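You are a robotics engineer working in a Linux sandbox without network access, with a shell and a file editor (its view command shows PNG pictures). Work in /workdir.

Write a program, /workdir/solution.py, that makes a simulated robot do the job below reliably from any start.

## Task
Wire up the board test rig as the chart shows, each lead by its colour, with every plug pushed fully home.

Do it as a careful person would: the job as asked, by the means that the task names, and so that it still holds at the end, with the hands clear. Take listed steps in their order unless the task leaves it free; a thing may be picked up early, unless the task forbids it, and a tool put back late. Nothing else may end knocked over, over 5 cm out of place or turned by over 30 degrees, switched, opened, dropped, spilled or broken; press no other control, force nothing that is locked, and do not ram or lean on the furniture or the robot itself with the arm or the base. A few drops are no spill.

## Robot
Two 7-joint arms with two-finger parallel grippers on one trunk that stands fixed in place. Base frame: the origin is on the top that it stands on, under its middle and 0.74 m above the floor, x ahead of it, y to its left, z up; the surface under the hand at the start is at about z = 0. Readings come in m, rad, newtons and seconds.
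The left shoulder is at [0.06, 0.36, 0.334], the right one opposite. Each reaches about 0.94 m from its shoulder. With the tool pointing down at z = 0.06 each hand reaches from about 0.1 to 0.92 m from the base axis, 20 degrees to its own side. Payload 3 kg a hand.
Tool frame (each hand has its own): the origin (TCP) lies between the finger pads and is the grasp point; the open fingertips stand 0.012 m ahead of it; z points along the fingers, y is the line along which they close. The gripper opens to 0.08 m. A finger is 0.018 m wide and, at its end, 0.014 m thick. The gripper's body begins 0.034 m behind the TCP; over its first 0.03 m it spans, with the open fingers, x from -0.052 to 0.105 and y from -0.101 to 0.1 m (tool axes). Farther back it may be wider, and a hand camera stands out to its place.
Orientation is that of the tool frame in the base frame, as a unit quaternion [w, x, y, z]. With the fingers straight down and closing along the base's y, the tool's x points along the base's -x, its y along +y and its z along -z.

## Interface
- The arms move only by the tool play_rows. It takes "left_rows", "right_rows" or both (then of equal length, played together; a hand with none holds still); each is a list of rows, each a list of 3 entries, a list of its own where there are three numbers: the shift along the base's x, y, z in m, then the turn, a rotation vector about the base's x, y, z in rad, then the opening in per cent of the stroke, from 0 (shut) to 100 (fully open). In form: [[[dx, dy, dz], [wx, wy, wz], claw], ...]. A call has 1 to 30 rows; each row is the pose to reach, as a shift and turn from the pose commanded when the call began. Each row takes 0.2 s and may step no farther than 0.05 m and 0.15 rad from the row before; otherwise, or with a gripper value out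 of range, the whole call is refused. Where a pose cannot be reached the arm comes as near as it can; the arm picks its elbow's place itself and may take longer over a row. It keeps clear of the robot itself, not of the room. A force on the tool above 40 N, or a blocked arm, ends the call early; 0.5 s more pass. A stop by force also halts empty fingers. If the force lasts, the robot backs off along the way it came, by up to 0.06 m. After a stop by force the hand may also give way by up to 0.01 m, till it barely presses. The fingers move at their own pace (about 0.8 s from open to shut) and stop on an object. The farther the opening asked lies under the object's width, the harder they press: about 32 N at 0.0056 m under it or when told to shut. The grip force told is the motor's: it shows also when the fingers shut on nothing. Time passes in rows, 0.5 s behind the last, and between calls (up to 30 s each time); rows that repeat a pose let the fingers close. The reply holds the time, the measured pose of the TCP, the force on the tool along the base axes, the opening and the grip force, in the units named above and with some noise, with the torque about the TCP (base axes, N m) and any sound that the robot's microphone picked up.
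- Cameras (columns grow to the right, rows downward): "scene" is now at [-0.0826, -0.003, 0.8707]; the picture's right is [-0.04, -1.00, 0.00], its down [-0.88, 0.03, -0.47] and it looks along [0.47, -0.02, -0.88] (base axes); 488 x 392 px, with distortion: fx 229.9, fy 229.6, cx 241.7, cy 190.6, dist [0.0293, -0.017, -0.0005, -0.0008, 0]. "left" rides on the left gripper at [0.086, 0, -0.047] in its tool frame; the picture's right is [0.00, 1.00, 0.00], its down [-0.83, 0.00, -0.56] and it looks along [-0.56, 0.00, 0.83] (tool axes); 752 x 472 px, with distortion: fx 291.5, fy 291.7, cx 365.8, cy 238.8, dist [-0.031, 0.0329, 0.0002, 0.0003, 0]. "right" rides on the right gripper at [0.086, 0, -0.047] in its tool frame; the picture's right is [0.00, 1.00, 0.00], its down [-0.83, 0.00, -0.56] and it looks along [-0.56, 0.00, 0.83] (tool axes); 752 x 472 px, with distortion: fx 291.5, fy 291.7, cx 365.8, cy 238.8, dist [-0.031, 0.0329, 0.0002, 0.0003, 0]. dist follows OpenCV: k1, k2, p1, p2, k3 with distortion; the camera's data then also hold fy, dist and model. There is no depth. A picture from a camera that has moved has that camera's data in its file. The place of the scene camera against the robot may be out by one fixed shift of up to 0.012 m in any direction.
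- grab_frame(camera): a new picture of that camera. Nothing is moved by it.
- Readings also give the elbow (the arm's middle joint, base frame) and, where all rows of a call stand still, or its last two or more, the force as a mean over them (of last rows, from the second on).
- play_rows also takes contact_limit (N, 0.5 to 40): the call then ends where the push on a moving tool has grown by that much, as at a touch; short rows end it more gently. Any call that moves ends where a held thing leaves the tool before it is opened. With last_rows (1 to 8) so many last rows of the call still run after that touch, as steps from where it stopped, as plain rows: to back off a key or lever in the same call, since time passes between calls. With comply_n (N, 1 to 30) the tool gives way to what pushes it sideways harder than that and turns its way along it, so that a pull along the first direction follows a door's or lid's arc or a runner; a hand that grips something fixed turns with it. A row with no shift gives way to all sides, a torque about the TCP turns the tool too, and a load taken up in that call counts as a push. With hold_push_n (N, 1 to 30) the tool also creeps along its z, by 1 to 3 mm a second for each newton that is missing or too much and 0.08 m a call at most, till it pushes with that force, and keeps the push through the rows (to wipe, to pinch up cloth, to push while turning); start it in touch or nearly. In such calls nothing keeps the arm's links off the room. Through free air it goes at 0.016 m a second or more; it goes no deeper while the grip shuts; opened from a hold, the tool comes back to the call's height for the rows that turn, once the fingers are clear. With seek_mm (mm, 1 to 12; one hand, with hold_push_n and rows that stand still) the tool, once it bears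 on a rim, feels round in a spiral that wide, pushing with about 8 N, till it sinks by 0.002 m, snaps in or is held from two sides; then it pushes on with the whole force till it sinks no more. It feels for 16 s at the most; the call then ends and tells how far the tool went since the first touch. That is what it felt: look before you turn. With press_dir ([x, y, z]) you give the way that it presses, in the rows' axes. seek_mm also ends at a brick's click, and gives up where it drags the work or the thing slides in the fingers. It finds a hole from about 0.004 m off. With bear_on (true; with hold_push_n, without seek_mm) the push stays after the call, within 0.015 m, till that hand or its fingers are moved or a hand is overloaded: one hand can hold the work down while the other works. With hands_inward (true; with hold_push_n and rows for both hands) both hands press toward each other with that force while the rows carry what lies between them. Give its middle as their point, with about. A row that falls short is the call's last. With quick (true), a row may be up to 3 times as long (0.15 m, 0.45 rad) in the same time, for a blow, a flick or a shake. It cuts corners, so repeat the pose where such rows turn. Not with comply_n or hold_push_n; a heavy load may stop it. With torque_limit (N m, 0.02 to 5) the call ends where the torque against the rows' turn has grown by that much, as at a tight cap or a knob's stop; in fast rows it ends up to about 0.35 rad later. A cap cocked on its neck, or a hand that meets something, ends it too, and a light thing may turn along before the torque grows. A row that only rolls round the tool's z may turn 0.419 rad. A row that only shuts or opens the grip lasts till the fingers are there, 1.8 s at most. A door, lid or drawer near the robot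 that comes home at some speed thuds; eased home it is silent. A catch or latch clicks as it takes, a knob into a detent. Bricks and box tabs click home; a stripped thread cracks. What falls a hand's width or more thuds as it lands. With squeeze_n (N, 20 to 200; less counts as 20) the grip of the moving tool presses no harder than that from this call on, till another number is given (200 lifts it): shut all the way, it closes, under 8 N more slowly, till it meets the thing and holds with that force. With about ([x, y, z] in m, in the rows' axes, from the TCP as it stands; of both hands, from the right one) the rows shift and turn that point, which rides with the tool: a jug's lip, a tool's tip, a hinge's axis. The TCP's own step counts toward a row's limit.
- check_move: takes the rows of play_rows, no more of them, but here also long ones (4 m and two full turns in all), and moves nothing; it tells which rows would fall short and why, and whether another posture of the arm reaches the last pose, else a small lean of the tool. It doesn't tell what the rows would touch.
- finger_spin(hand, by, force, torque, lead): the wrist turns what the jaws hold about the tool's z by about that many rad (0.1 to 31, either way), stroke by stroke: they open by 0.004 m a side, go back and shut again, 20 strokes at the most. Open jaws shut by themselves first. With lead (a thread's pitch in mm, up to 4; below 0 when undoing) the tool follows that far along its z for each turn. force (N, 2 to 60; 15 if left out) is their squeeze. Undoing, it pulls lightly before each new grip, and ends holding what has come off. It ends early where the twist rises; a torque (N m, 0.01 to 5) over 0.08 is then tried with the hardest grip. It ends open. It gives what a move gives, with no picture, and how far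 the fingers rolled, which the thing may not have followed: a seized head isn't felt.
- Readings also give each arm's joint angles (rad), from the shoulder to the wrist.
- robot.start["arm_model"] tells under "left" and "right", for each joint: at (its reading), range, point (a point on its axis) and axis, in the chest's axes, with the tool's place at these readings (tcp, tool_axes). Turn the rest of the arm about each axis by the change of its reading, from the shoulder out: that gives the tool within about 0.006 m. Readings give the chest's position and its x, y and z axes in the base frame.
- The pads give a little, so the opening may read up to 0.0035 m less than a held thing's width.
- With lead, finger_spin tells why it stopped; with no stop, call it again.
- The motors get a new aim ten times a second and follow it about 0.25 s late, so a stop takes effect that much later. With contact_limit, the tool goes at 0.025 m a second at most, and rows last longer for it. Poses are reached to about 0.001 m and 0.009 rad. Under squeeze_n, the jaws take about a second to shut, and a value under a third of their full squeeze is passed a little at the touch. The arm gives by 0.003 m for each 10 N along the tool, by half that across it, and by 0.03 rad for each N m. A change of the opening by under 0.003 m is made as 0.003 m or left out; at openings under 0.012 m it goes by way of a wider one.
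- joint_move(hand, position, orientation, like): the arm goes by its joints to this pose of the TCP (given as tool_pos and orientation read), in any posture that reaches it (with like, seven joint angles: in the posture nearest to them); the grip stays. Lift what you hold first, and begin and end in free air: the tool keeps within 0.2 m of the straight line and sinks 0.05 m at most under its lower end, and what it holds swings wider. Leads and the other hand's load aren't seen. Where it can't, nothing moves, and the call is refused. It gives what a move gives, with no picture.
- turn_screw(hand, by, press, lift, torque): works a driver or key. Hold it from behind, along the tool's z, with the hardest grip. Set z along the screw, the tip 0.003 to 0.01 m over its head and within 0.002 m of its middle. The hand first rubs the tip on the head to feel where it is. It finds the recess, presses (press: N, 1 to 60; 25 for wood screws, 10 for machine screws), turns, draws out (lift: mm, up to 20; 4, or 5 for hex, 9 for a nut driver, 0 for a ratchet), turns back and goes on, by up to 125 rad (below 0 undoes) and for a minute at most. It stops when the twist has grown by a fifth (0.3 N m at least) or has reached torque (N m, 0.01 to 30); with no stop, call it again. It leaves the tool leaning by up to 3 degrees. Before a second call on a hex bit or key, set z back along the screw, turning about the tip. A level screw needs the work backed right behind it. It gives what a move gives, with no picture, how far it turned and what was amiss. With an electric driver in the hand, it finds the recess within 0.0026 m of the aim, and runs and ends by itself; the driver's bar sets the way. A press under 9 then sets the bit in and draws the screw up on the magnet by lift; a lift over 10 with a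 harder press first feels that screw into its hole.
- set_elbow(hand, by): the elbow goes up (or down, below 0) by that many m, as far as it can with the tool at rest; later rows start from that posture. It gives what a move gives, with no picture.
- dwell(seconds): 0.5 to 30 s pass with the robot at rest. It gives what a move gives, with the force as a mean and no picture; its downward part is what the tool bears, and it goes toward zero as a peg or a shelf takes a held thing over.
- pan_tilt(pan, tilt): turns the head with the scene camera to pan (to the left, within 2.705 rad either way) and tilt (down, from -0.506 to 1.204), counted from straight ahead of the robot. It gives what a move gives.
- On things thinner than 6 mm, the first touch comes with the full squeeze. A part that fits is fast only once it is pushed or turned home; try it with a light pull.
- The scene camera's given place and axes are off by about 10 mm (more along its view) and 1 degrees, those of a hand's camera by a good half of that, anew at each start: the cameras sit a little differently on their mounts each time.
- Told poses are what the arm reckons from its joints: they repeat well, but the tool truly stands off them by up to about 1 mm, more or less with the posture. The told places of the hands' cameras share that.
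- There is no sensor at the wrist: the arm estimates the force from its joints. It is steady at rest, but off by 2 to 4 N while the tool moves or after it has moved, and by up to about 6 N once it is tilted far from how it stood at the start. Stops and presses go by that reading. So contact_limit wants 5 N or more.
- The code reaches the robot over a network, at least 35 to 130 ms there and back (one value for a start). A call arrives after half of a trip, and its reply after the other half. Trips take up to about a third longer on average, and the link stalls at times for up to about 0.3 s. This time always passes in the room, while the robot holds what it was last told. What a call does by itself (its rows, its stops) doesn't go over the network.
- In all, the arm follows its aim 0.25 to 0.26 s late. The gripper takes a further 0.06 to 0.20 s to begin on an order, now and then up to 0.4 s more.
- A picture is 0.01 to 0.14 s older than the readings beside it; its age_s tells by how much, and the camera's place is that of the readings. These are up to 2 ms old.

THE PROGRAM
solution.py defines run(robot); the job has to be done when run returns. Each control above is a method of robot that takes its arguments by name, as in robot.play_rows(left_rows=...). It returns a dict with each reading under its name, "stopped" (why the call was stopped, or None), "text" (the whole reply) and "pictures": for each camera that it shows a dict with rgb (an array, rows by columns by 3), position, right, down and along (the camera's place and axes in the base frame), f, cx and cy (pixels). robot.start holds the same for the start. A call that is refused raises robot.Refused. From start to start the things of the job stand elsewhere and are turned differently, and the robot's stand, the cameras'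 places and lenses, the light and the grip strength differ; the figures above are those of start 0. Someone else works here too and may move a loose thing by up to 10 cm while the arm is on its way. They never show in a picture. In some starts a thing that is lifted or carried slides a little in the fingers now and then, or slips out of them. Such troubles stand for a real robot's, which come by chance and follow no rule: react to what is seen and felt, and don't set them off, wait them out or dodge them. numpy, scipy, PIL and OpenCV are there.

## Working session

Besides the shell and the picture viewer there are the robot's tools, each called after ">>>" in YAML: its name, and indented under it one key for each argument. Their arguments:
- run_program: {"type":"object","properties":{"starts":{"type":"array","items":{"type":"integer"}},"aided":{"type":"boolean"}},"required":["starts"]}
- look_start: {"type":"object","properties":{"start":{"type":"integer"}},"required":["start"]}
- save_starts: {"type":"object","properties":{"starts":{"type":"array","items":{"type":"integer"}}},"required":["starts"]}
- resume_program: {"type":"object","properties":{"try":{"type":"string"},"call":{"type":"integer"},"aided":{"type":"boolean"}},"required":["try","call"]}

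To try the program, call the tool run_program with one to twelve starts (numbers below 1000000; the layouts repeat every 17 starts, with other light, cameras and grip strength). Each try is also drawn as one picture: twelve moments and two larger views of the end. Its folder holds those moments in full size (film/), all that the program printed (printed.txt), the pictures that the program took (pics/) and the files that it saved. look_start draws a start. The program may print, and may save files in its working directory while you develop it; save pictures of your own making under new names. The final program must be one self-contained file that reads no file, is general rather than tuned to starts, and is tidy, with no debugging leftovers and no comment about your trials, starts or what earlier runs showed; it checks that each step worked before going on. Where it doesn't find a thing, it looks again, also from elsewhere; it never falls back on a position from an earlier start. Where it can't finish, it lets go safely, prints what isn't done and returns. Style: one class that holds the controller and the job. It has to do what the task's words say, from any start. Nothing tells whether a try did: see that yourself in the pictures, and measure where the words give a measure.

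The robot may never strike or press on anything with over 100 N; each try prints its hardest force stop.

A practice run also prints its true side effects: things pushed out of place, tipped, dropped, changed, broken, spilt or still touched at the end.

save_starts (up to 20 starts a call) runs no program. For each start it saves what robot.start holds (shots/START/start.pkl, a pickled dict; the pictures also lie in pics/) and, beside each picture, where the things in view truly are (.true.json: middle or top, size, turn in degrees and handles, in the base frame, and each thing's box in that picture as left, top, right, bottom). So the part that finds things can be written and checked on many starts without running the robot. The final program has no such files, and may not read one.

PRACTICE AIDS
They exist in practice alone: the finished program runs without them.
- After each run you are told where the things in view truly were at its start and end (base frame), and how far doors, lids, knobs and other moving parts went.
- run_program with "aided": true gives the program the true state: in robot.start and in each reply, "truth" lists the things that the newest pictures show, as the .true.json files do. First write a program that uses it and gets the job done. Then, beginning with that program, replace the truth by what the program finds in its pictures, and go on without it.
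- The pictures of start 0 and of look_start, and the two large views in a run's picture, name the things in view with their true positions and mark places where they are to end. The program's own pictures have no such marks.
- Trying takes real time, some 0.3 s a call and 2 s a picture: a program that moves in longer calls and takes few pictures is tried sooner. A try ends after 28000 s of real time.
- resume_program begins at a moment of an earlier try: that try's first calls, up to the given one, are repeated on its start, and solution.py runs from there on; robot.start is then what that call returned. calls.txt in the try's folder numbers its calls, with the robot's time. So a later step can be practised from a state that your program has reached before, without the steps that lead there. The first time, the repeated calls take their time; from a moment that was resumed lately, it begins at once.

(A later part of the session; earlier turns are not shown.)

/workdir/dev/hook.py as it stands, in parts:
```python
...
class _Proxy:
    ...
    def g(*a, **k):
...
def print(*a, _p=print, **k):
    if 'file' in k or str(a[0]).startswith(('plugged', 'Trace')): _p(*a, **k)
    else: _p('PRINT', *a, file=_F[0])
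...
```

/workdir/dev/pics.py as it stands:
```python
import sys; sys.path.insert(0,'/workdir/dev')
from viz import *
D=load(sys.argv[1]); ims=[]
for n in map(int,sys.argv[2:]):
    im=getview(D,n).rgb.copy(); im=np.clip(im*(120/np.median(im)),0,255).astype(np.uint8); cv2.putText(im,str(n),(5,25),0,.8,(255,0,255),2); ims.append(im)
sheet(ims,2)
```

```bash
cd /workdir; f(){ sed -n "$2,$3p" runs/030_start$1/notes.txt | sed 's/  */ /g' | grep -v "joint " | cut -c1-150; }; f 73 790 860; echo ======; f 80 440 520
```

```text
 #499 PIC
= look_down <blue [ 395.4 -250. 6.2] yaw -22 c1.62>
= locate <blue [ 395.4 -250. 6.2] yaw -22 c1.62>
> carry_out (PLUG r <blue [ 395.4 -250. 6.2] yaw -22 c1.62> >jig RAIL <at [-21. 0.] yaw 0.0 tilt 0.25 b0 l0 h113> land None cost 1.8)
> approach (<blue [ 395.4 -250. 6.2] yaw -22 c1.62>, <at [-21. 0.] yaw 0.0 tilt 0.25 b0 l0 h113>)
 #502 play_ r t1023 [ -0.4 0.1 -74.3] -> [ 388.6 -247.4 60.5] F [-1.1 -1. -0.9] g0.0 q 
 #503 PIC
= fit [ 408.4 -255.2 6.3] e[ 0.4 -0. -21.8] -> [ 407. -254.8 7. ] e[ 1.1 -1.8 -23.4] 33/64
= sweep_start [-0.1 15. 0. ]
 #504 play_ r t1024 [-1. 16. -0.1] -> [ 387.3 -231.2 60.6] F [-0.7 -1.2 -0.3] g0.0 q 
 #505 play_ r t1027 [ 0.3 -0.2 -32.2] -> [ 388.1 -232. 28.3] F [-1.5 -1. -1. ] g0.0 q 
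 #506 play_ r t1028 [ -0.4 -14.4 0.1] -> [ 387.8 -245.1 28. ] F [-0.9 -0.6 -0.8] g0.0 q 
 #507 play_ r t1029 [0. 0. 0.] -> [ 388. -245.7 28.9] F [-1.1 -1.2 -0.3] g21.1 q 
= approach [ 387.7 -246.4 15.1] e[180. 14.3 156.6]
 truth []
 #508 play_ r t1032 [ -0.3 -0.7 -10.8] -> [ 387.2 -246.7 17.8] F [-0.3 -0.9 -0.6] g21.1 q 
 #509 play_ r t1034 [0. 0. 0.] -> [ 387.1 -246.7 17.8] F [-0.6 -1. -0.6] g11.3 q 
> flatten (0.006)
 #510 play_ r t1035 [ 0. 0. -5.9] -> [ 387.2 -247. 16.7] F [-2.2 0.4 15.1] g11.3 q 
 #511 play_ r t1036 [0. 0. 0.] -> [ 387.3 -246.9 16.7] F [-1.8 -1.6 14.4] g10.9 q 
 #512 play_ r t1037 [0. 0. 4.8] -> [ 387.3 -246.5 16.8] F [ 0. -0.6 -0.5] g10.9 q 
 #513 play_ r t1040 [-33.1 13.2 3. ] -> [ 354.2 -233.3 19.6] F [-0.2 -1.3 -1.5] g10.9 q 
 #514 play_ r t1043 [ 0. 0. 75.4] -> [ 354. -233.7 94.8] F [ 1. -1.2 -0.7] g10.9 q [ 2.3 0.6 -1.4 2.9 1.4 0.3 0. ] 
> aim (<blue [ 395.4 -250. 6.2] yaw -22 c1.62>, jig RAIL, [-17.7 0.1 15.7] e[-179.8 -14.4 180. ])
 #515 play_ r t1047 [16.6 66. 0.3] -> [ 370.9 -167.6 95. ] F [ 0.2 -2.8 -2.2] g10.9 q [ 2.3 0.6 -1.3 2.8 1.3 0.4 0. ] 
 #516 play_ r t1050 [16.2 65.9 0.5] -> [ 387.1 -101.6 95.9] F [-0.8 -1.4 -1.2] g10.9 q [ 2.2 0.7 -1.2 2.6 1.2 0.4 0. ] 
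 #517 play_ r t1053 [16.6 65.8 -0.1] -> [402.9 -36. 95.1] F [-1.1 -1.2 -1. ] g10.9 q [ 2.1 0.7 -1.1 2.5 1.2 0.5 0. ] 
 #518 play_ r t1055 [ 18.8 0.4 -16.3] -> [422. -34.8 79.3] F [-2.8 -0.9 -0.5] g10.9 q 
 #519 PIC
= socket_offset None
 #520 play_ r t1056 [-0.5 35.2 -0.5] -> [421.4 -0.1 78.6] F [ 0.1 -1.7 -2.4] g10.9 q 
 #521 PIC
= socket_offset None
 #522 play_ r t1057 [ 0.2 -17.5 0.2] -> [421.9 -17.5 79.1] F [-0.2 -0.9 0.4] g10.9 q 
 #523 PIC
= socket_offset None
= aim [468.6 -17.4 40. ] e[0. 0. 0.3]
 truth []
> enter (_, [468.6 -17.4 40. ] e[0. 0. 0.3], [-17.7 0.1 15.7] e[-179.8 -14.4 180. ])
 #524 play_ r t1058 [ 2.7 -0.1 -4.3] -> [422. -17.2 74.4] F [-5.4 0.2 -1.4] g10.9 q 
 #525 play_ r t1060 [ 4.6 -0.4 -23.6] -> [428. -17.6 51.3] F [-6. -1.9 0.6] g10.9 q 
 #526 play_ r t1061 [ 0.6 -0. -0.5] -> [428.2 -18.1 50.5] F [-6.8 -3.4 -0.7] g10.5 q 
 #527 play_ r t1064 [13. 0.1 0. ] -> [439. -17.7 49. ] F [-8.9 -0.7 -2.6] g10.9 q 
= enter [-6840. -3430. -730.]
> level (_, [468.6 -17.4 40. ] e[0. 0. 0.3], [-17.7 0.1 15.7] e[-179.8 -14.4 180. ], [-6840. -3430. -730.])
> push_home (_, [468.6 -17.4 40. ] e[0. 0. 0.3], [-17.7 0.1 15.7] e[-179.8 -14.4 180. ], [-6840. -3430. -730.])
 #528 play_ r t1067 [ 9.6 0.9 -0.6] -> [448.7 -16.8 48.6] F [-10.8 -1.4 -3.3] g10.9 q 
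 #529 play_ r t1069 [ 1.5 0.6 -0.8] -> [450.2 -16.4 47.7] F [-10.4 -2.2 -2.4] g10.9 q 
 #530 play_ r t1070 [ 1.5 0.4 -0.5] -> [451.9 -16.5 46.9] F [-10.4 -2.8 -1.9] g10.9 q 
 #531 play_ r t1071 [-1.1 0.2 -0.3] -> [452. -16.3 47.2] F [-5.9 -1.4 -1.1] g10.9 q 
!! push_home RuntimeError('the plug does not snap home')
!! carry_out RuntimeError('the plug does not snap home')
PRINT Trouble: the plug does not snap home
> let_go ()
 #532 play_ r t1075 [-70.4 -0.4 2. ] -> [383.6 -15.8 50.5] F [ 0.5 -1.4 -0.9] g10.9 q 
 #533 play_ r t1077 [ 0. 0. 44.5] -> [383.8 -16.4 94.7] F [-0.4 -1.9 -2.1] g10.9 q [ 2.2 0.7 -1.1 2.5 1.1 0.5 0.1] 
> lay_down (PLUG r <blue [ 395.4 -250. 6.2] yaw -22 c1.62> >jig RAIL <at [-21. 0.] yaw 0.0 tilt 0.25 b0 l0 h113> land None cost 1.8)
= laying_pose (1.088, [ 373.2 -299. 15.1] e[180. 14.3 180. ])
 #534 play_ r t1081 [ -2.6 -70.7 0.1] -> [381.3 -87.3 94.7] F [-0.3 -0.9 -2.4] g10.9 q [ 2.2 0.6 -1.2 2.6 1.2 0.4 -0.1] 
 #535 play_ r t1084 [ -2.8 -70.4 0.1] -> [ 378.2 -157.5 95.1] F [ 0. 0.5 -0.8] g10.9 q [ 2.2 0.5 -1.2 2.8 1.4 0.2 -0.3] 
 #536 play_ r t1088 [ -2.3 -70.9 -0.2] -> [ 376.4 -228.4 95.3] F [-1.3 0. -1.2] g10.9 q [ 2.1 0.4 -1.3 2.8 1.5 0.2 -0.6] 
 #538 play_ r t1093 [ -2.9 -70.8 0. ] -> [ 373.1 -298.7 94.9] F [ 0.1 -0.8 -2.2] g10.9 q [ 2.1 0.6 -1.4 2.9 1.7 0.5 -0.9] 
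 #539 play_ r t1094 [ 0.1 -0.3 -39.8] -> [ 373.7 -299.8 55. ] F [-1.2 -1.7 -0.2] g10.9 q 
 #540 play_ r t1096 [ -0.5 0.8 -39.9] -> [ 373.1 -298.2 29.1] F [ 0.7 -0.6 2.7] g10.9 q STOP stopped in row 8 (right hand): the force on the tool chan
 #541 play_ r t1097 [0. 0. 0.] -> [ 373.3 -299.2 27.9] F [-0.1 -0.7 -0.1] g19.9 q 
 #542 play_ r t1107 [ 0. 0. 222.1] -> [ 372.7 -298.8 250.3] F [-1.2 0.3 -1.7] g19.9 q [ 2.5 1.2 -2.2 3. 1.1 1. -0.5] 
> reseat (blue, jig RAIL)
======
 #298 PIC
= fit [421.4 45.2 6.8] e[ -0.9 0.1 -10.6] -> [422.8 44.5 6.2] e[ -0.3 -2.5 -10.6] 60/63
 #299 play_ l t645 [ 1.3 -0.2 -26.7] -> [402.3 48.9 35.1] F [-0.6 -0.3 -1.4] g21.1 q 
= approach [402.2 48.4 15.3] e[180. 17.2 169.4]
 truth [(array([410., 48., 6.]), -11.0, 90), (array([398., 8., 6.]), -13.0, 90)]
 #300 play_ l t648 [ -0.1 -0.5 -16.8] -> [402.4 48.3 18.6] F [ 0.5 -1.1 -1.8] g21.1 q 
 #301 play_ l t649 [0. 0. 0.] -> [402.3 48.3 18.6] F [ 0.5 -0.4 -1.6] g11.2 q 
> flatten (0.006)
 #302 play_ l t651 [ 0. 0. -6.5] -> [402.4 48.4 18.5] F [-2.1 -0.1 19.2] g11.2 q 
 #303 play_ l t652 [0. 0. 0.] -> [402.4 48.4 18.5] F [-2.1 -0.2 19.2] g10.9 q 
 #304 play_ l t653 [0. 0. 6.4] -> [402.4 48.4 18.5] F [-0.1 -0.2 2.2] g10.9 q 
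 #305 play_ l t657 [ 0. 0. 76.5] -> [402.1 48.2 94.4] F [-0.3 0.1 -3.5] g10.7 q [ 2.1 0.6 -1.1 2.5 1.3 0.3 -0.3] 
> aim (<yellow [407.6 47.8 6.8] yaw -11 c1.97>, jig BAT+, [-16.3 0.1 18.2] e[-179.5 -17.4 179.9])
 #306 play_ l t660 [ 1.6 58.3 2.1] -> [403.3 106.6 96.5] F [-1.2 -0.3 -2.1] g10.7 q [ 2.1 0.6 -1.1 2.6 1.3 0.3 -0.3] 
 #307 play_ l t662 [ 1.2 29. 1. ] -> [405. 135.3 97.1] F [ 0.3 -0.2 -1. ] g10.7 q [ 2.1 0.6 -1.2 2.7 1.3 0.3 -0.3] 
 #308 play_ l t663 [ 17.5 0.3 -16.6] -> [422.2 136. 80.8] F [-0.8 0.4 -1.9] g10.7 q 
 #309 PIC
= socket_offset [0. 0. 0.5]
= aim [469.5 153.5 40.5] e[ 0. 0. -0.1]
 truth [(array([430., 136., 68.]), 0.0, 94), (array([399., 8., 6.]), -18.0, 90)]
> enter (_, [469.5 153.5 40.5] e[ 0. 0. -0.1], [-16.3 0.1 18.2] e[-179.5 -17.4 179.9])
 #310 play_ l t664 [ 3.3 17.6 -3.8] -> [425.9 152.9 77.4] F [-0.1 -0.6 -1.9] g10.7 q 
 #311 play_ l t666 [ 1.6 0.7 -24.4] -> [427.1 153.9 52.3] F [ 0.1 0.1 -1.1] g10.7 q 
 #312 play_ l t667 [ 2.4 -0.3 0.7] -> [429.3 153.8 53.3] F [-0.4 -0.3 -1.7] g10.7 q 
 #313 play_ l t670 [13. -0. 0.] -> [436.5 153.7 53.3] F [-0.8 0.3 -1.9] g10.7 q STOP stopped in row 10 (left hand): the force on the tool changed by a
 #314 play_ l t671 [-3. 0. -0.] -> [433.9 153.9 53.1] F [-0.1 0.9 -1.7] g10.7 q 
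 #315 play_ l t683 [0. 0. 0.] -> [442.2 154.8 50.5] F [-9.4 -0.1 -2.1] g10.8 q STOP stopped in row 4 (left hand): it sank and bears again, or is held 
left_tool_pos: [0.4422, 0.1548, 0.0505]
left_orientation: [0.129, 0.019, 0.991, -0.008]
left_force: [-2.1, 0.3, -1.8]
left_mean force: [-9.37, -0.15, -2.07]
left_ft_torque: [0.07, -0.13, -0.01]
left_finger_gap: 0.0108
left_finger_force: 32.2
= enter [ -420. -260. -1700.]
> level (_, [469.5 153.5 40.5] e[ 0. 0. -0.1], [-16.3 0.1 18.2] e[-179.5 -17.4 179.9], [ -420. -260. -1700.])
> push_home (_, [469.5 153.5 40.5] e[ 0. 0. -0.1], [-16.3 0.1 18.2] e[-179.5 -17.4 179.9], [ -420. -260. -1700.])
 #316 play_ l t685 [ 7.9 0. -0.1] -> [444. 154.8 50.8] F [-22.9 1.9 2.2] g10.8 q 
 #317 play_ l t687 [4.1 0.6 1.2] -> [445.3 154.6 50.9] F [-32.4 1.5 1.1] g10.8 q 
 #318 play_ l t689 [-9.6 0.5 0.8] -> [445.2 154.6 50.9] F [ 0.8 -1.8 -4.8] g10.8 q 
 #319 play_ l t691 [ 5. -0.5 -4.5] -> [445.2 154.6 50.9] F [-20. 0.2 9.9] g10.8 q 
 #320 play_ l t693 [ 4.9 0.1 -0.1] -> [446.4 154.9 50.1] F [-29. -0.5 10.9] g10.8 q 
 #321 play_ l t694 [ 2.2 -0.1 0.2] -> [448.1 154.7 49.6] F [-30.4 0.5 8.1] g10.8 q 
 #322 play_ l t696 [ 1.8 0.2 -0.7] -> [448.1 154.7 49.6] F [-36.1 1.1 10.9] g10.8 q 
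 #323 play_ l t698 [-10.7 0.4 3.8] -> [448.1 154.7 49.6] F [-0.5 -2.6 -4.1] g10.8 q 
 #324 play_ l t699 [ 2.2 -0.7 2.9] -> [448.1 154.7 49.7] F [ -4.6 -1. -12.4] g10.8 q 
 #325 play_ l t701 [ 2.2 -0.2 0.4] -> [448.3 154.7 50. ] F [-10.6 -0.2 -13.3] g10.9 q 
 #326 play_ l t702 [2. 0. 0.1] -> [449.1 154.3 50.1] F [-14.4 -0.7 -10.6] g10.9 q 
 #327 play_ l t704 [ 1.5 -0.1 0.9] -> [450.1 154.3 50.8] F [-20.1 -0.2 -10.8] g10.9 q 
 #328 play_ l t705 [ 1.5 -0. 0.9] -> [451. 154.6 51.8] F [-19.5 -0.7 -11.5] g10.9 q 
 #329 play_ l t706 [ 1.5 -0.1 0.7] -> [451.4 154.6 52. ] F [-22.2 -0.5 -12.5] g10.9 q 
 #330 play_ l t708 [ 1.5 -0.1 0.3] -> [454.1 154.4 52.3] F [-21.1 0.1 -12.4] g10.9 q 
 #331 play_ l t709 [-6.2 0.1 -3.2] -> [454. 154.3 52.1] F [-3.6 -1.4 -8.2] g10.9 q 
 #332 play_ l t710 [-0.9 -0.3 -2. ] -> [453.9 154.4 52. ] F [-0.7 -3.1 -2.8] g10.9 q 
!! push_home RuntimeError('the plug does not snap home')
!! carry_out RuntimeError('the plug does not snap home')
PRINT Trouble: the plug does not snap home
> let_go ()
 #333 play_ l t712 [-71.4 0.1 2. ] -> [450.5 154.3 51.5] F [-10.8 0.1 -1.1] g10.9 q STOP stopped in row 3 (left hand): the force on the tool changed b
 #334 play_ l t713 [ 0. 0. 43.5] -> [450.7 154.5 53. ] F [-5.3 -1. 1.3] g10.8 q [ 1.7 0.7 -0.9 2.5 1.6 0.3 -0.6] STOP stopped in row 2 (left hand): th
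> lay_down (PLUG l <yellow [407.6 47.8 6.8] yaw -11 c1.97> >jig BAT+ <at [-21. 0.] yaw 0.0 tilt 0.30 b0 l0 h0> land None cost -2.5)
= laying_pose (0.095, [372.4 54.8 15.3] e[180. 17.2 180. ])
 #335 play_ l t714 [-39.2 -49.8 21. ] -> [450.6 154.1 53.1] F [-3.1 1.5 -2. ] g10.8 q [ 1.7 0.7 -0.9 2.5 1.6 0.3 -0.6] STOP stopped in row 2 (left han
!! lay_down RuntimeError('the lead is caught or has left the fingers')
PRINT The plug is put down on the spot: the lead is caught or has left the fingers
 #336 play_ l t715 [ 0. 0. -35.1] -> [450.6 154.2 52.6] F [-4.2 1.6 -1.5] g10.8 q STOP stopped in row 2 (left hand): the force on the tool changed by 
 #337 play_ l t717 [0. 0. 0.] -> [451.5 153. 52.8] F [-1.3 0.7 -1.9] g19.8 q 
 #338 play_ l t725 [ 0. 0. 197.2] -> [450.9 153. 250.6] F [ 0.8 -1.2 -2.3] g19.8 q [ 2.5 0.7 -1.9 2.6 0.9 0.7 -0.1] 
> reseat (yellow, jig BAT+)
 #340 PIC
= look_down <yellow [397.2 8.8 5.6] yaw -32 c1.94> <yellow [455.7 154.2 7.6] yaw -2 c1.55> <white [388.1 -33. 4.4] yaw -1 c1.26>
= plug_at_socket <yellow [450.4 154.1 39.8] yaw -2 c1.00 out 5.1>
 #342 PIC
= look_down <yellow [455.7 147.9 8.1] yaw -1 c1.92> <yellow [397.1 8.7 5.6] yaw -32 c1.92>
= plug_at_socket <yellow [450.3 154. 39.6] yaw -2 c1.00 out 5.2>
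 #345 play_ l t735 [ 0.1 -0.3 -55.6] -> [443.6 153.6 79.1] F [-1.3 -0.5 -1.5] g19.8 q 
```

```bash
cd /workdir; python3 dev/pics.py 030_start73 499 503 519 521; cp /tmp/m.png /tmp/m1.png;  f(){ sed -n "$2,$3p" runs/030_start$1/notes.txt | sed 's/  */ /g' | grep -v "joint \|^left_\|^right_" | cut -c1-150; }; f 74 470 525; f 83 705 756 | cut -c1-110
```

```text
 #306 play_ r t662 [ 13.6 -48.7 0.8] -> [ 409.7 -239.1 96.6] F [-0.9 1.6 -0.4] g14.8 q [ 1.8 0.3 -1.1 2.8 1.4 0.1 -0.7] 
 #308 play_ r t664 [ 17.8 -0. -16.9] -> [ 427.6 -239.5 79.4] F [ 1. -0.3 1.8] g14.8 q 
 #309 PIC
= socket_offset [ 0. -0.3 -0.1]
= aim [ 469.8 -257.6 39.9] e[0. 0. 0.]
 truth [(array([ 442., -239., 68.]), 1.0, 90), (array([454., -90., 40.]), 0.0, 90)]
> enter (_, [ 469.8 -257.6 39.9] e[0. 0. 0.], [-17.1 0. 16.5] e[-179.9 -15.9 180. ])
 #310 play_ r t665 [ 3.2 -18.1 -4.3] -> [ 430.9 -257.6 74.5] F [0. 1.3 0.3] g14.8 q 
 #311 play_ r t666 [ 1.9 0. -23.4] -> [ 433. -257.8 51.9] F [-2.8 1.2 5. ] g14.8 q 
 #312 play_ r t668 [ 1.8 0.2 -0.8] -> [ 433.7 -257.8 51.9] F [-5.2 0.1 4.5] g14.8 q 
 #313 play_ r t670 [10.5 0. 0. ] -> [ 436.6 -257.8 51.1] F [-0.7 -0.7 0.3] g14.8 q STOP stopped in row 6 (right hand): the force on the tool changed b
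 #314 play_ r t670 [-3. -0. -0.] -> [ 434.2 -257.5 51.1] F [ 1.2 -0.4 0.7] g14.8 q 
 #315 play_ r t688 [0. 0. 0.] -> [ 438.4 -256.3 50.2] F [-7.5 0.3 0.3] g14.8 q clock: 687.7
 #316 play_ r t689 [-11. -0. -0.] -> [ 429.9 -256.1 52.5] F [ 1.9 0.2 -0.4] g14.8 q 
 #317 play_ r t690 [ 2.9 -1.5 2.6] -> [ 432.9 -257.5 55.6] F [-0.6 1.6 -1.1] g14.8 q 
 #318 play_ r t691 [ 1.9 -0.1 -0.5] -> [ 433.9 -257.6 54.5] F [-3.3 0.8 0.2] g14.8 q 
 #319 play_ r t692 [11.5 0. 0. ] -> [ 434. -257.8 54.6] F [-1. 0.7 0.2] g14.8 q STOP stopped in row 4 (right hand): the force on the tool changed by a
 #320 play_ r t694 [-3. -0. -0.] -> [ 430.8 -257.9 54.5] F [ 1.2 0.3 -0.3] g14.8 q 
 #321 play_ r t711 [0. 0. 0.] -> [ 439.8 -256.2 46.4] F [-7.9 -0.2 0.6] g14.8 q clock: 710.8
 #322 play_ r t712 [-11. -0. -0.] -> [ 430.7 -248. 46.4] F [ 0.6 -1.3 0. ] g14.8 q 
 #323 play_ r t713 [ 2.1 -9.6 0.7] -> [ 433.2 -258.2 46.7] F [-0.8 2.3 -0.1] g14.8 q 
 #324 play_ r t714 [1.6 0.6 0.4] -> [ 434.5 -257.6 47.1] F [-0.8 1.2 -0.2] g14.8 q 
 #325 play_ r t716 [11.5 0. 0. ] -> [ 437.4 -257.3 47. ] F [-2.7 0.7 0. ] g14.8 q STOP stopped in row 8 (right hand): the force on the tool changed by
 #326 play_ r t717 [-3. -0. -0.] -> [ 434. -257.3 47. ] F [ 0.1 0.2 -1.2] g14.8 q 
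 #327 play_ r t735 [0. 0. 0.] -> [ 440.5 -257.5 48. ] F [-7.7 0.3 -1.1] g14.8 q clock: 734.8
 #328 play_ r t736 [-11. -0. -0.] -> [ 432.1 -258.7 50.5] F [ 1.1 0.7 -0.7] g14.8 q 
!! enter RuntimeError('the pin does not enter the socket')
!! carry_out RuntimeError('the pin does not enter the socket')
PRINT Trouble: the pin does not enter the socket
> let_go ()
 #329 play_ r t738 [-24.3 -0. 2. ] -> [ 407.5 -259.5 52.4] F [ 2.8 0.2 -0.5] g14.8 q 
= approach [347.6 -9.4 15.2] e[180. 15.8 64.8]
 truth [(array([342., -15., 11.]), 257.0, 67), (array([458., 54., 40.]), 0.0, 90)]
 #464 play_ l t966 [ 0.1 -0.1 -15.9] -> [347.8 -9.4 18.9] F [-0.4 3.6 0.5] g25.0 q 
 #465 play_ l t968 [0. 0. 0.] -> [347.8 -9.4 18.9] F [-0.3 4. 0.5] g13.4 q 
> flatten (0.007)
 #466 play_ l t970 [ 0. 0. -6.9] -> [348.6 -8.6 16.2] F [-3.1 6.5 11.7] g13.4 q 
 #467 play_ l t971 [0. 0. 0.] -> [348.6 -8.8 16. ] F [-2.1 6.1 10.7] g13.4 q 
 #468 play_ l t972 [0. 0. 4.] -> [347.4 -9.5 16.2] F [-1. 2.9 -0.9] g13.4 q 
 #469 play_ l t976 [ 0. 0. 78.8] -> [347.4 -9.7 94.7] F [-0.9 1.3 -0.6] g13.4 q [ 1.5 0.3 -0.5 2.5 1. 0.5 -2. 
> aim (<yellow [342.4 -13.7 7.9] yaw -121 c1.76>, current meter COM, [-17.4 -0. 15.6] e[ 179.9 -15.9 -180. ])
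 #470 play_ l t977 [ 8.1 14.7 0.1] -> [356. 5.6 94.7] F [-1.3 1.4 0.2] g13.4 q [ 1.5 0.3 -0.6 2.5 1.1 0.4 -1.8
 #471 play_ l t979 [ 7.7 14.1 0.1] -> [363.6 19.4 94.8] F [-1.4 0.3 -1.1] g13.4 q [ 1.5 0.3 -0.6 2.6 1.2 0.3 -
 #472 play_ l t980 [ 8.2 15. 0.1] -> [371.2 34.4 94.8] F [-0.4 0.4 0.1] g13.4 q [ 1.6 0.3 -0.6 2.6 1.2 0.2 -1.
 #473 play_ l t981 [ 8.8 14.7 0.2] -> [380.7 49.3 94.8] F [-0.1 1. 0.2] g13.4 q [ 1.6 0.3 -0.7 2.6 1.2 0.2 -1.
 #474 play_ l t983 [ 7.4 14.5 0.3] -> [387.9 63.4 95.7] F [-1.6 -0.2 1. ] g13.4 q [ 1.7 0.3 -0.7 2.6 1.2 0.1 -
 #475 play_ l t984 [ 8.4 15.1 -0.6] -> [396.5 78.8 94.9] F [-0.8 0.1 0.4] g13.4 q [ 1.9 0.4 -0.9 2.6 1.1 0.2 -
 #476 play_ l t985 [ 7.9 14.4 0.3] -> [404.1 93.1 95.3] F [-2. -0.5 -0.3] g13.4 q [ 2. 0.5 -1. 2.6 1.1 0.2 -0.
 #477 play_ l t987 [ 18.3 0.1 -17.1] -> [422.5 92.7 78.4] F [-2.3 0.6 -0.8] g13.4 q 
 #478 PIC
= socket_offset [-0. 0.1 0. ]
= aim [469.4 111.4 40. ] e[0. 0. 0.1]
 truth [(array([430., 93., 72.]), 10.0, 75), (array([458., 54., 40.]), 0.0, 90)]
> enter (_, [469.4 111.4 40. ] e[0. 0. 0.1], [-17.4 -0. 15.6] e[ 179.9 -15.9 -180. ])
 #479 play_ l t988 [ 2.9 18.7 -4.2] -> [424.9 111.7 73.6] F [-2.2 1.5 -0.4] g13.4 q 
 #480 play_ l t989 [ 2.5 -0.3 -23.4] -> [427.8 111.2 50.1] F [-0.7 1.2 0.5] g13.4 q 
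 #481 play_ l t990 [1.6 0.2 0.1] -> [429.3 111.7 50.3] F [-0.6 1.8 -0.1] g13.4 q 
 #482 play_ l t993 [13. 0. 0.] -> [438.3 111.4 51.3] F [-0.3 0.9 -1. ] g13.4 q STOP stopped in row 11 (left ha
 #483 play_ l t994 [-3. -0. -0.] -> [435.6 111.9 50.5] F [-1. 1.9 -1.6] g13.4 q 
 #484 play_ l t1006 [0. 0. 0.] -> [442.3 111.4 51.8] F [-8.4 0.7 -0.3] g13.4 q STOP stopped in row 4 (left han
= enter [-560. 1820. -100.]
> level (_, [469.4 111.4 40. ] e[0. 0. 0.1], [-17.4 -0. 15.6] e[ 179.9 -15.9 -180. ], [-560. 1820. -100.])
> push_home (_, [469.4 111.4 40. ] e[0. 0. 0.1], [-17.4 -0. 15.6] e[ 179.9 -15.9 -180. ], [-560. 1820. -100.])
 #485 play_ l t1008 [ 7.1 -0.3 -0. ] -> [442.6 111.4 51.7] F [-22. 3.8 3.4] g13.4 q 
 #486 play_ l t1010 [4.4 0.6 1. ] -> [447.2 111.3 51.7] F [-22.6 2.5 2.1] g12.8 q 
 #487 play_ l t1012 [2.4 0.2 0.6] -> [447.3 111.3 51.7] F [-28.2 2.4 0.6] g12.8 q 
 #488 play_ l t1013 [2.3 0.2 0.2] -> [448.7 111.1 51.6] F [-32. 2.2 1.2] g12.8 q 
 #489 play_ l t1015 [1.4 0.1 0.4] -> [449.6 111.2 51.9] F [-31.9 2.5 1.6] g12.8 q 
 #490 play_ l t1016 [1.4 0.2 0.5] -> [451.4 111. 51.9] F [-30.9 0.3 -0.9] g12.8 q 
 #491 play_ l t1018 [ 1.5 -0.4 -0.3] -> [455.1 111.1 52.2] F [-25.4 3. -0.9] g12.8 q 
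 #492 play_ l t1019 [-7.5 0.4 -0.2] -> [455.1 111.2 52.2] F [-1.6 -0.8 -6.7] g12.8 q 
 #493 play_ l t1020 [-0.3 -0.8 -2. ] -> [455. 111.1 52.2] F [-2.3 1.8 -1.1] g12.8 q 
!! push_home RuntimeError('the plug does not snap home')
!! carry_out RuntimeError('the plug does not snap home')
PRINT Trouble: the plug does not snap home
```

View /tmp/m1.png

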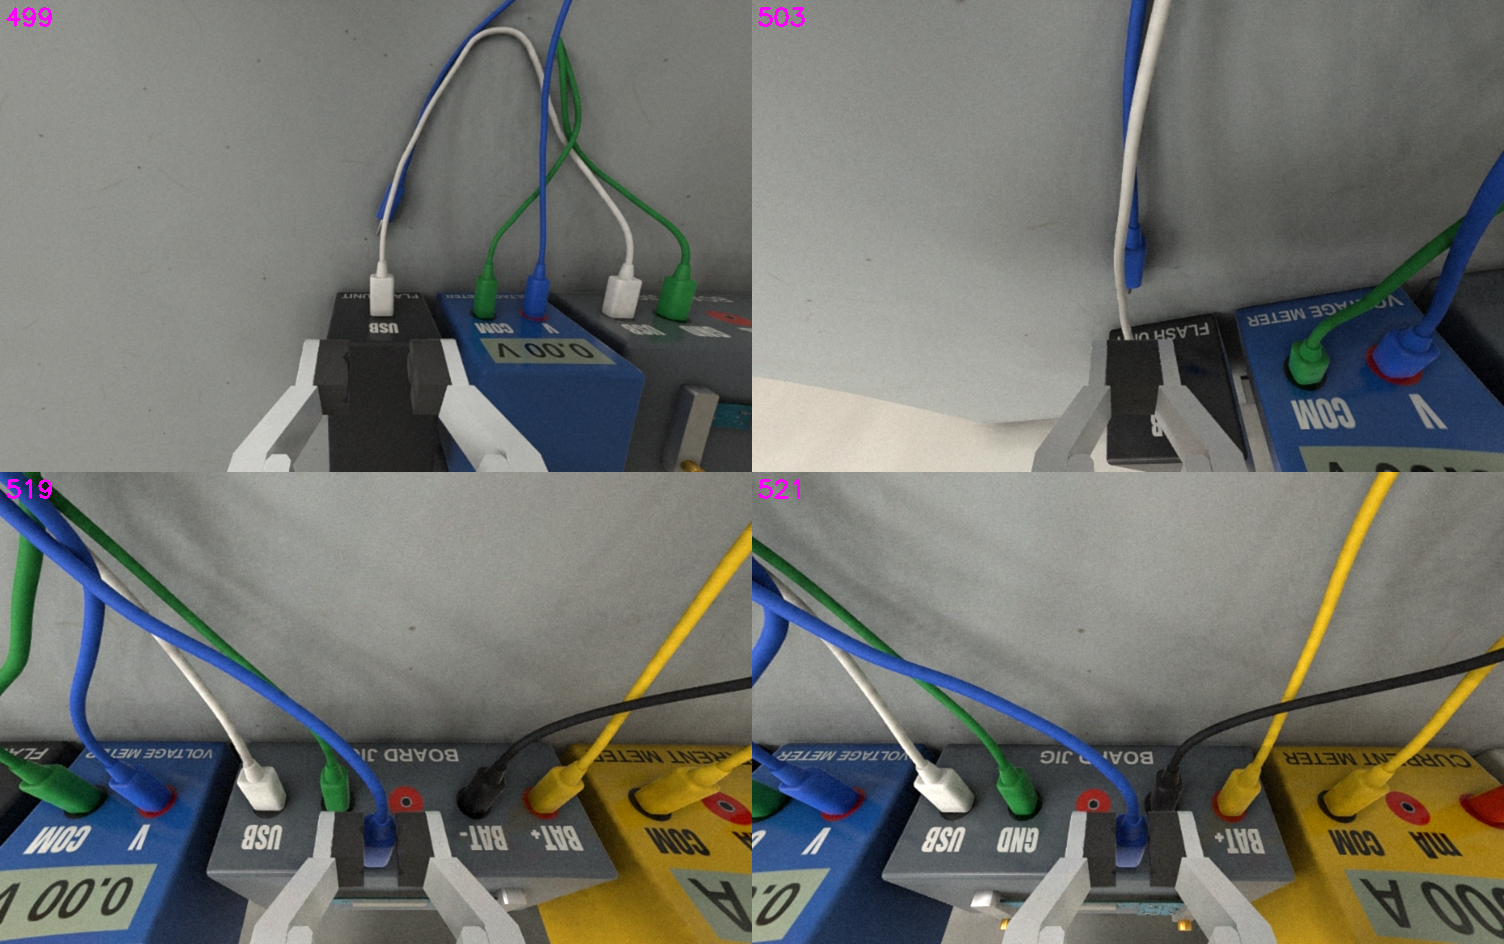

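```bash
cd /workdir; cat > dev/t90.py <<'E'
import re,glob,sys,numpy as np
rows=[]
for pat in sys.argv[1:]:
  for f in sorted(glob.glob(f'/workdir/runs/{pat}/notes.txt')):
    L=[re.sub(r' +',' ',l) for l in open(f)]
    cur=None
    for i,l in enumerate(L):
        m=re.match(r' ?> carry_out \(PLUG (\w) <(\w+) \[(.*?)\] yaw (-?\d+) .*?> >(.*?) <at .*? yaw (\S+) tilt (\S+) b(\d+) l(\d+) h(\d+)',l)
        if m: cur=dict(run=f.split('/')[-2],hand=m[1],col=m[2],yaw=int(m[4]),skew=float(m[6]),tilt=float(m[7]),l=int(m[9]),h=int(m[10]),res='ok',seek=0); rows.append(cur); continue
        if re.match(r' ?> (carry_out|locate|reseat)',l): cur=None
        if cur is None: continue
        m=re.match(r' #(\d+) play_ .*?-> \[(.*?)\].* g(\S+)',l)
        if m: pos=np.array(m[2].split(),float); gap=float(m[3]); n=int(m[1])
        if 'it sank' in l or 'clock' in l[-20:]: cur['seek']+=1
        if re.match(r' ?= aim',l):
            t=re.findall(r'array\(\[(.*?)\]\), (\S+), (\d+)\)',L[i+1])
            cur['gap']=gap; cur['n']=n
            for p,y,pi in t:
                p=np.array(p.split(','),float)
                if np.linalg.norm(p-pos)<30: cur['off']=p-pos; cur['pitch']=int(pi); cur['tyaw']=float(y)
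        m=re.match(r' ?!! carry_out (.*)',l)
        if m: cur['res']=m[1][13:45]
print(len(rows))
for usb in (0,1):
  for lo,hi in ((0,.15),(.15,.35),(.35,.5),(.5,.7),(.7,.9)):
    R=[r for r in rows if (r['col']=='white')==usb and lo<=abs(r['skew'])<hi and 'gap' in r]
    o=np.array([r['off'][0] for r in R if 'off' in r])
    if R: print('usb' if usb else 'ban',lo,hi,len(R),'fail',sum(r['res']!='ok' for r in R),'seek',sum(r['seek']>0 for r in R),'off',np.round(np.percentile(o,[0,10,50,90,100]),1) if len(o) else '')
for r in rows:
    if r['res']!='ok' or r['seek']: print({k:(np.round(v,1).tolist() if k=='off' else v) for k,v in r.items() if k not in('hand',)}.values())
E
python3 dev/t90.py '028*' '029*' '030*' | sed 's/dict_values//'
```

```text
253
ban 0 0.15 145 fail 4 seek 6 off [ 4.4  6.2  8.1 10.1 14.1]
ban 0.15 0.35 26 fail 1 seek 2 off [ 5.8  7.1  8.5 10.2 10.5]
ban 0.35 0.5 17 fail 0 seek 0 off [ 5.   6.1  9.1 11.6 12.8]
ban 0.5 0.7 10 fail 0 seek 3 off [ 6.4  9.3 11.9 14.4 16.5]
ban 0.7 0.9 5 fail 0 seek 0 off [ 9.5  9.7 10.7 11.3 11.4]
usb 0 0.15 29 fail 0 seek 6 off [1.7 4.8 6.6 8.2 9.1]
usb 0.15 0.35 6 fail 0 seek 2 off [5.6 5.7 6.4 7.4 7.9]
usb 0.35 0.5 4 fail 0 seek 3 off [ 7.8  8.   8.8  9.8 10. ]
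usb 0.5 0.7 5 fail 4 seek 5 off [ 9.5  9.6 10.4 13.9 14.4]
(['029_start27', 'green', -4, 0.0, 0.25, 0, 0, 'ok', 1, 11.2, 442, [7.8, 0.1, -7.0], 80, 0.0])
(['029_start27', 'green', -11, 0.0, 0.28, 0, 0, 'ok', 1, 10.8, 480, [8.9, 0.6, -11.7], 90, 0.0])
(['029_start28', 'yellow', 23, 0.0, 0.25, 0, 0, 'ok', 1, 11.1, 388, [10.4, -0.1, -8.3], 90, 0.0])
(['029_start30', 'white', 9, 0.0, 0.5, 0, 0, 'ok', 1, 15.0, 98, [7.6, 0.3, -12.1], 90, 0.0])
(['029_start32', 'white', -35, 0.4, 0.5, 0, 0, 'ok', 1, 14.8, 94, [9.3, -0.2, -12.9], 90, 0.0])
(['029_start32', 'yellow', 3, 0.0, 0.25, 11, 0, "'something lies under the hand')", 0])
(['029_start32', 'yellow', 3, 0.0, 0.25, 9, 0, "'something lies under the hand')", 0])
(['029_start38', 'white', -6, 0.0, 0.25, 0, 0, 'ok', 1, 15.0, 421, [4.3, 0.5, -11.0], 90, 1.0])
(['029_start54', 'white', -33, 0.2, 0.48, 0, 0, 'ok', 1, 14.9, 326, [6.9, -0.8, -12.8], 90, 0.0])
(['029_start54', 'yellow', -21, 0.0, 0.25, 0, 0, "'the plug is not between the fin", 0])
(['029_start65', 'green', -94, 0.8, 0.38, 80, 112, "'stopped in row 1 (right hand): ", 0])
(['029_start65', 'green', -74, 0.6, 0.43, 3, 73, 'ok', 1, 11.0, 433, [14.2, 0.3, -9.6], 90, 180.0])
(['029_start65', 'blue', -65, 0.8, 0.25, 0, 0, '"the way is out of the arm\'s rea', 0])
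(['029_start65', 'black', 65, 0.0, 0.25, 147, 0, "'something lies under the hand')", 0])
(['029_start65', 'black', 74, -0.6, 0.55, 4, 0, 'ok', 3, 10.7, 628, [16.5, 0.6, -12.4], 90, 0.0])
(['030_start68', 'white', 15, 0.0, 0.28, 0, 0, 'ok', 1, 14.6, 215, [9.1, 0.1, -12.5], 90, 0.0])
(['030_start69', 'white', -49, 0.6, 0.25, 8, 0, "'the pin does not enter the sock", 3, 15.1, 252, [10.4, -0.3, -9.7], 89, 181.0])
(['030_start69', 'white', 9, 0.0, 0.25, 0, 0, 'ok', 1, 14.6, 302, [9.0, -0.1, -11.9], 90, 180.0])
(['030_start69', 'white', -50, 0.6, 0.25, 0, 0, 'ok', 2, 14.7, 334, [9.7, 0.6, -11.7], 90, 180.0])
(['030_start69', 'yellow', -32, 0.0, 0.25, 0, 0, 'ok', 1, 11.1, 428, [6.2, -0.4, -7.4], 82, 0.0])
(['030_start70', 'red', 17, 0.0, 0.48, 0, 0, "'the arm fell short of its goal'", 0, 10.6, 106, [7.4, 0.0, -13.0], 93, 0.0])
(['030_start70', 'yellow', -9, 0.0, 0.25, 0, 0, 'ok', 1, 10.8, 178, [7.5, -0.3, -11.7], 90, 0.0])
(['030_start72', 'red', -29, 0.5, 0.48, 88, 0, 'ok', 3, 10.9, 149, [14.2, -0.3, -11.8], 90, -1.0])
(['030_start73', 'white', -12, 0.2, 0.25, 0, 0, 'ok', 1, 14.4, 92, [7.9, -0.1, -13.1], 90, 1.0])
(['030_start73', 'blue', -22, 0.0, 0.25, 0, 113, "'the plug does not snap home')", 0, 10.9, 522])
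(['030_start74', 'white', -73, 0.4, 0.25, 80, 0, 'ok', 1, 14.6, 275, [10.0, 0.0, -13.0], 90, 0.0])
(['030_start74', 'white', -66, 0.6, 0.28, 0, 0, "'the pin does not enter the sock", 3, 14.8, 308, [14.4, 0.5, -11.4], 90, 1.0])
(['030_start74', 'white', -55, 0.6, 0.25, 0, 0, "'the pin does not enter the sock", 3, 14.8, 358, [13.2, -0.1, -10.5], 90, 1.0])
(['030_start74', 'white', -54, 0.6, 0.25, 0, 0, "'the pin does not enter the sock", 3, 14.8, 409, [9.5, 0.7, -11.4], 90, 0.0])
(['030_start74', 'white', -47, 0.4, 0.25, 0, 0, 'ok', 1, 14.8, 459, [7.8, 0.0, -11.7], 90, 0.0])
(['030_start75', 'white', 5, 0.0, 0.25, 0, 0, 'ok', 1, 15.1, 113, [9.1, -0.7, -11.3], 90, 0.0])
(['030_start75', 'green', 14, 0.0, 0.25, 46, 0, "'the plug does not snap home')", 0, 12.6, 362, [12.7, -0.1, -10.9], 90, 180.0])
(['030_start80', 'yellow', -11, 0.0, 0.3, 0, 0, "'the plug does not snap home')", 1, 10.7, 308, [7.8, 0.0, -12.8], 94, 0.0])
(['030_start82', 'white', -16, 0.0, 0.25, 0, 0, 'ok', 1, 14.8, 128, [7.6, -0.3, -11.8], 90, 1.0])
(['030_start83', 'yellow', -121, 0.2, 0.28, 0, 0, "'the plug does not snap home')", 1, 13.4, 477, [7.5, 0.3, -6.4], 75, 10.0])
(['030_start83', 'yellow', -48, 0.2, 0.28, 0, 0, 'ok', 1, 13.1, 529, [8.7, -0.1, -7.0], 80, 7.0])
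```

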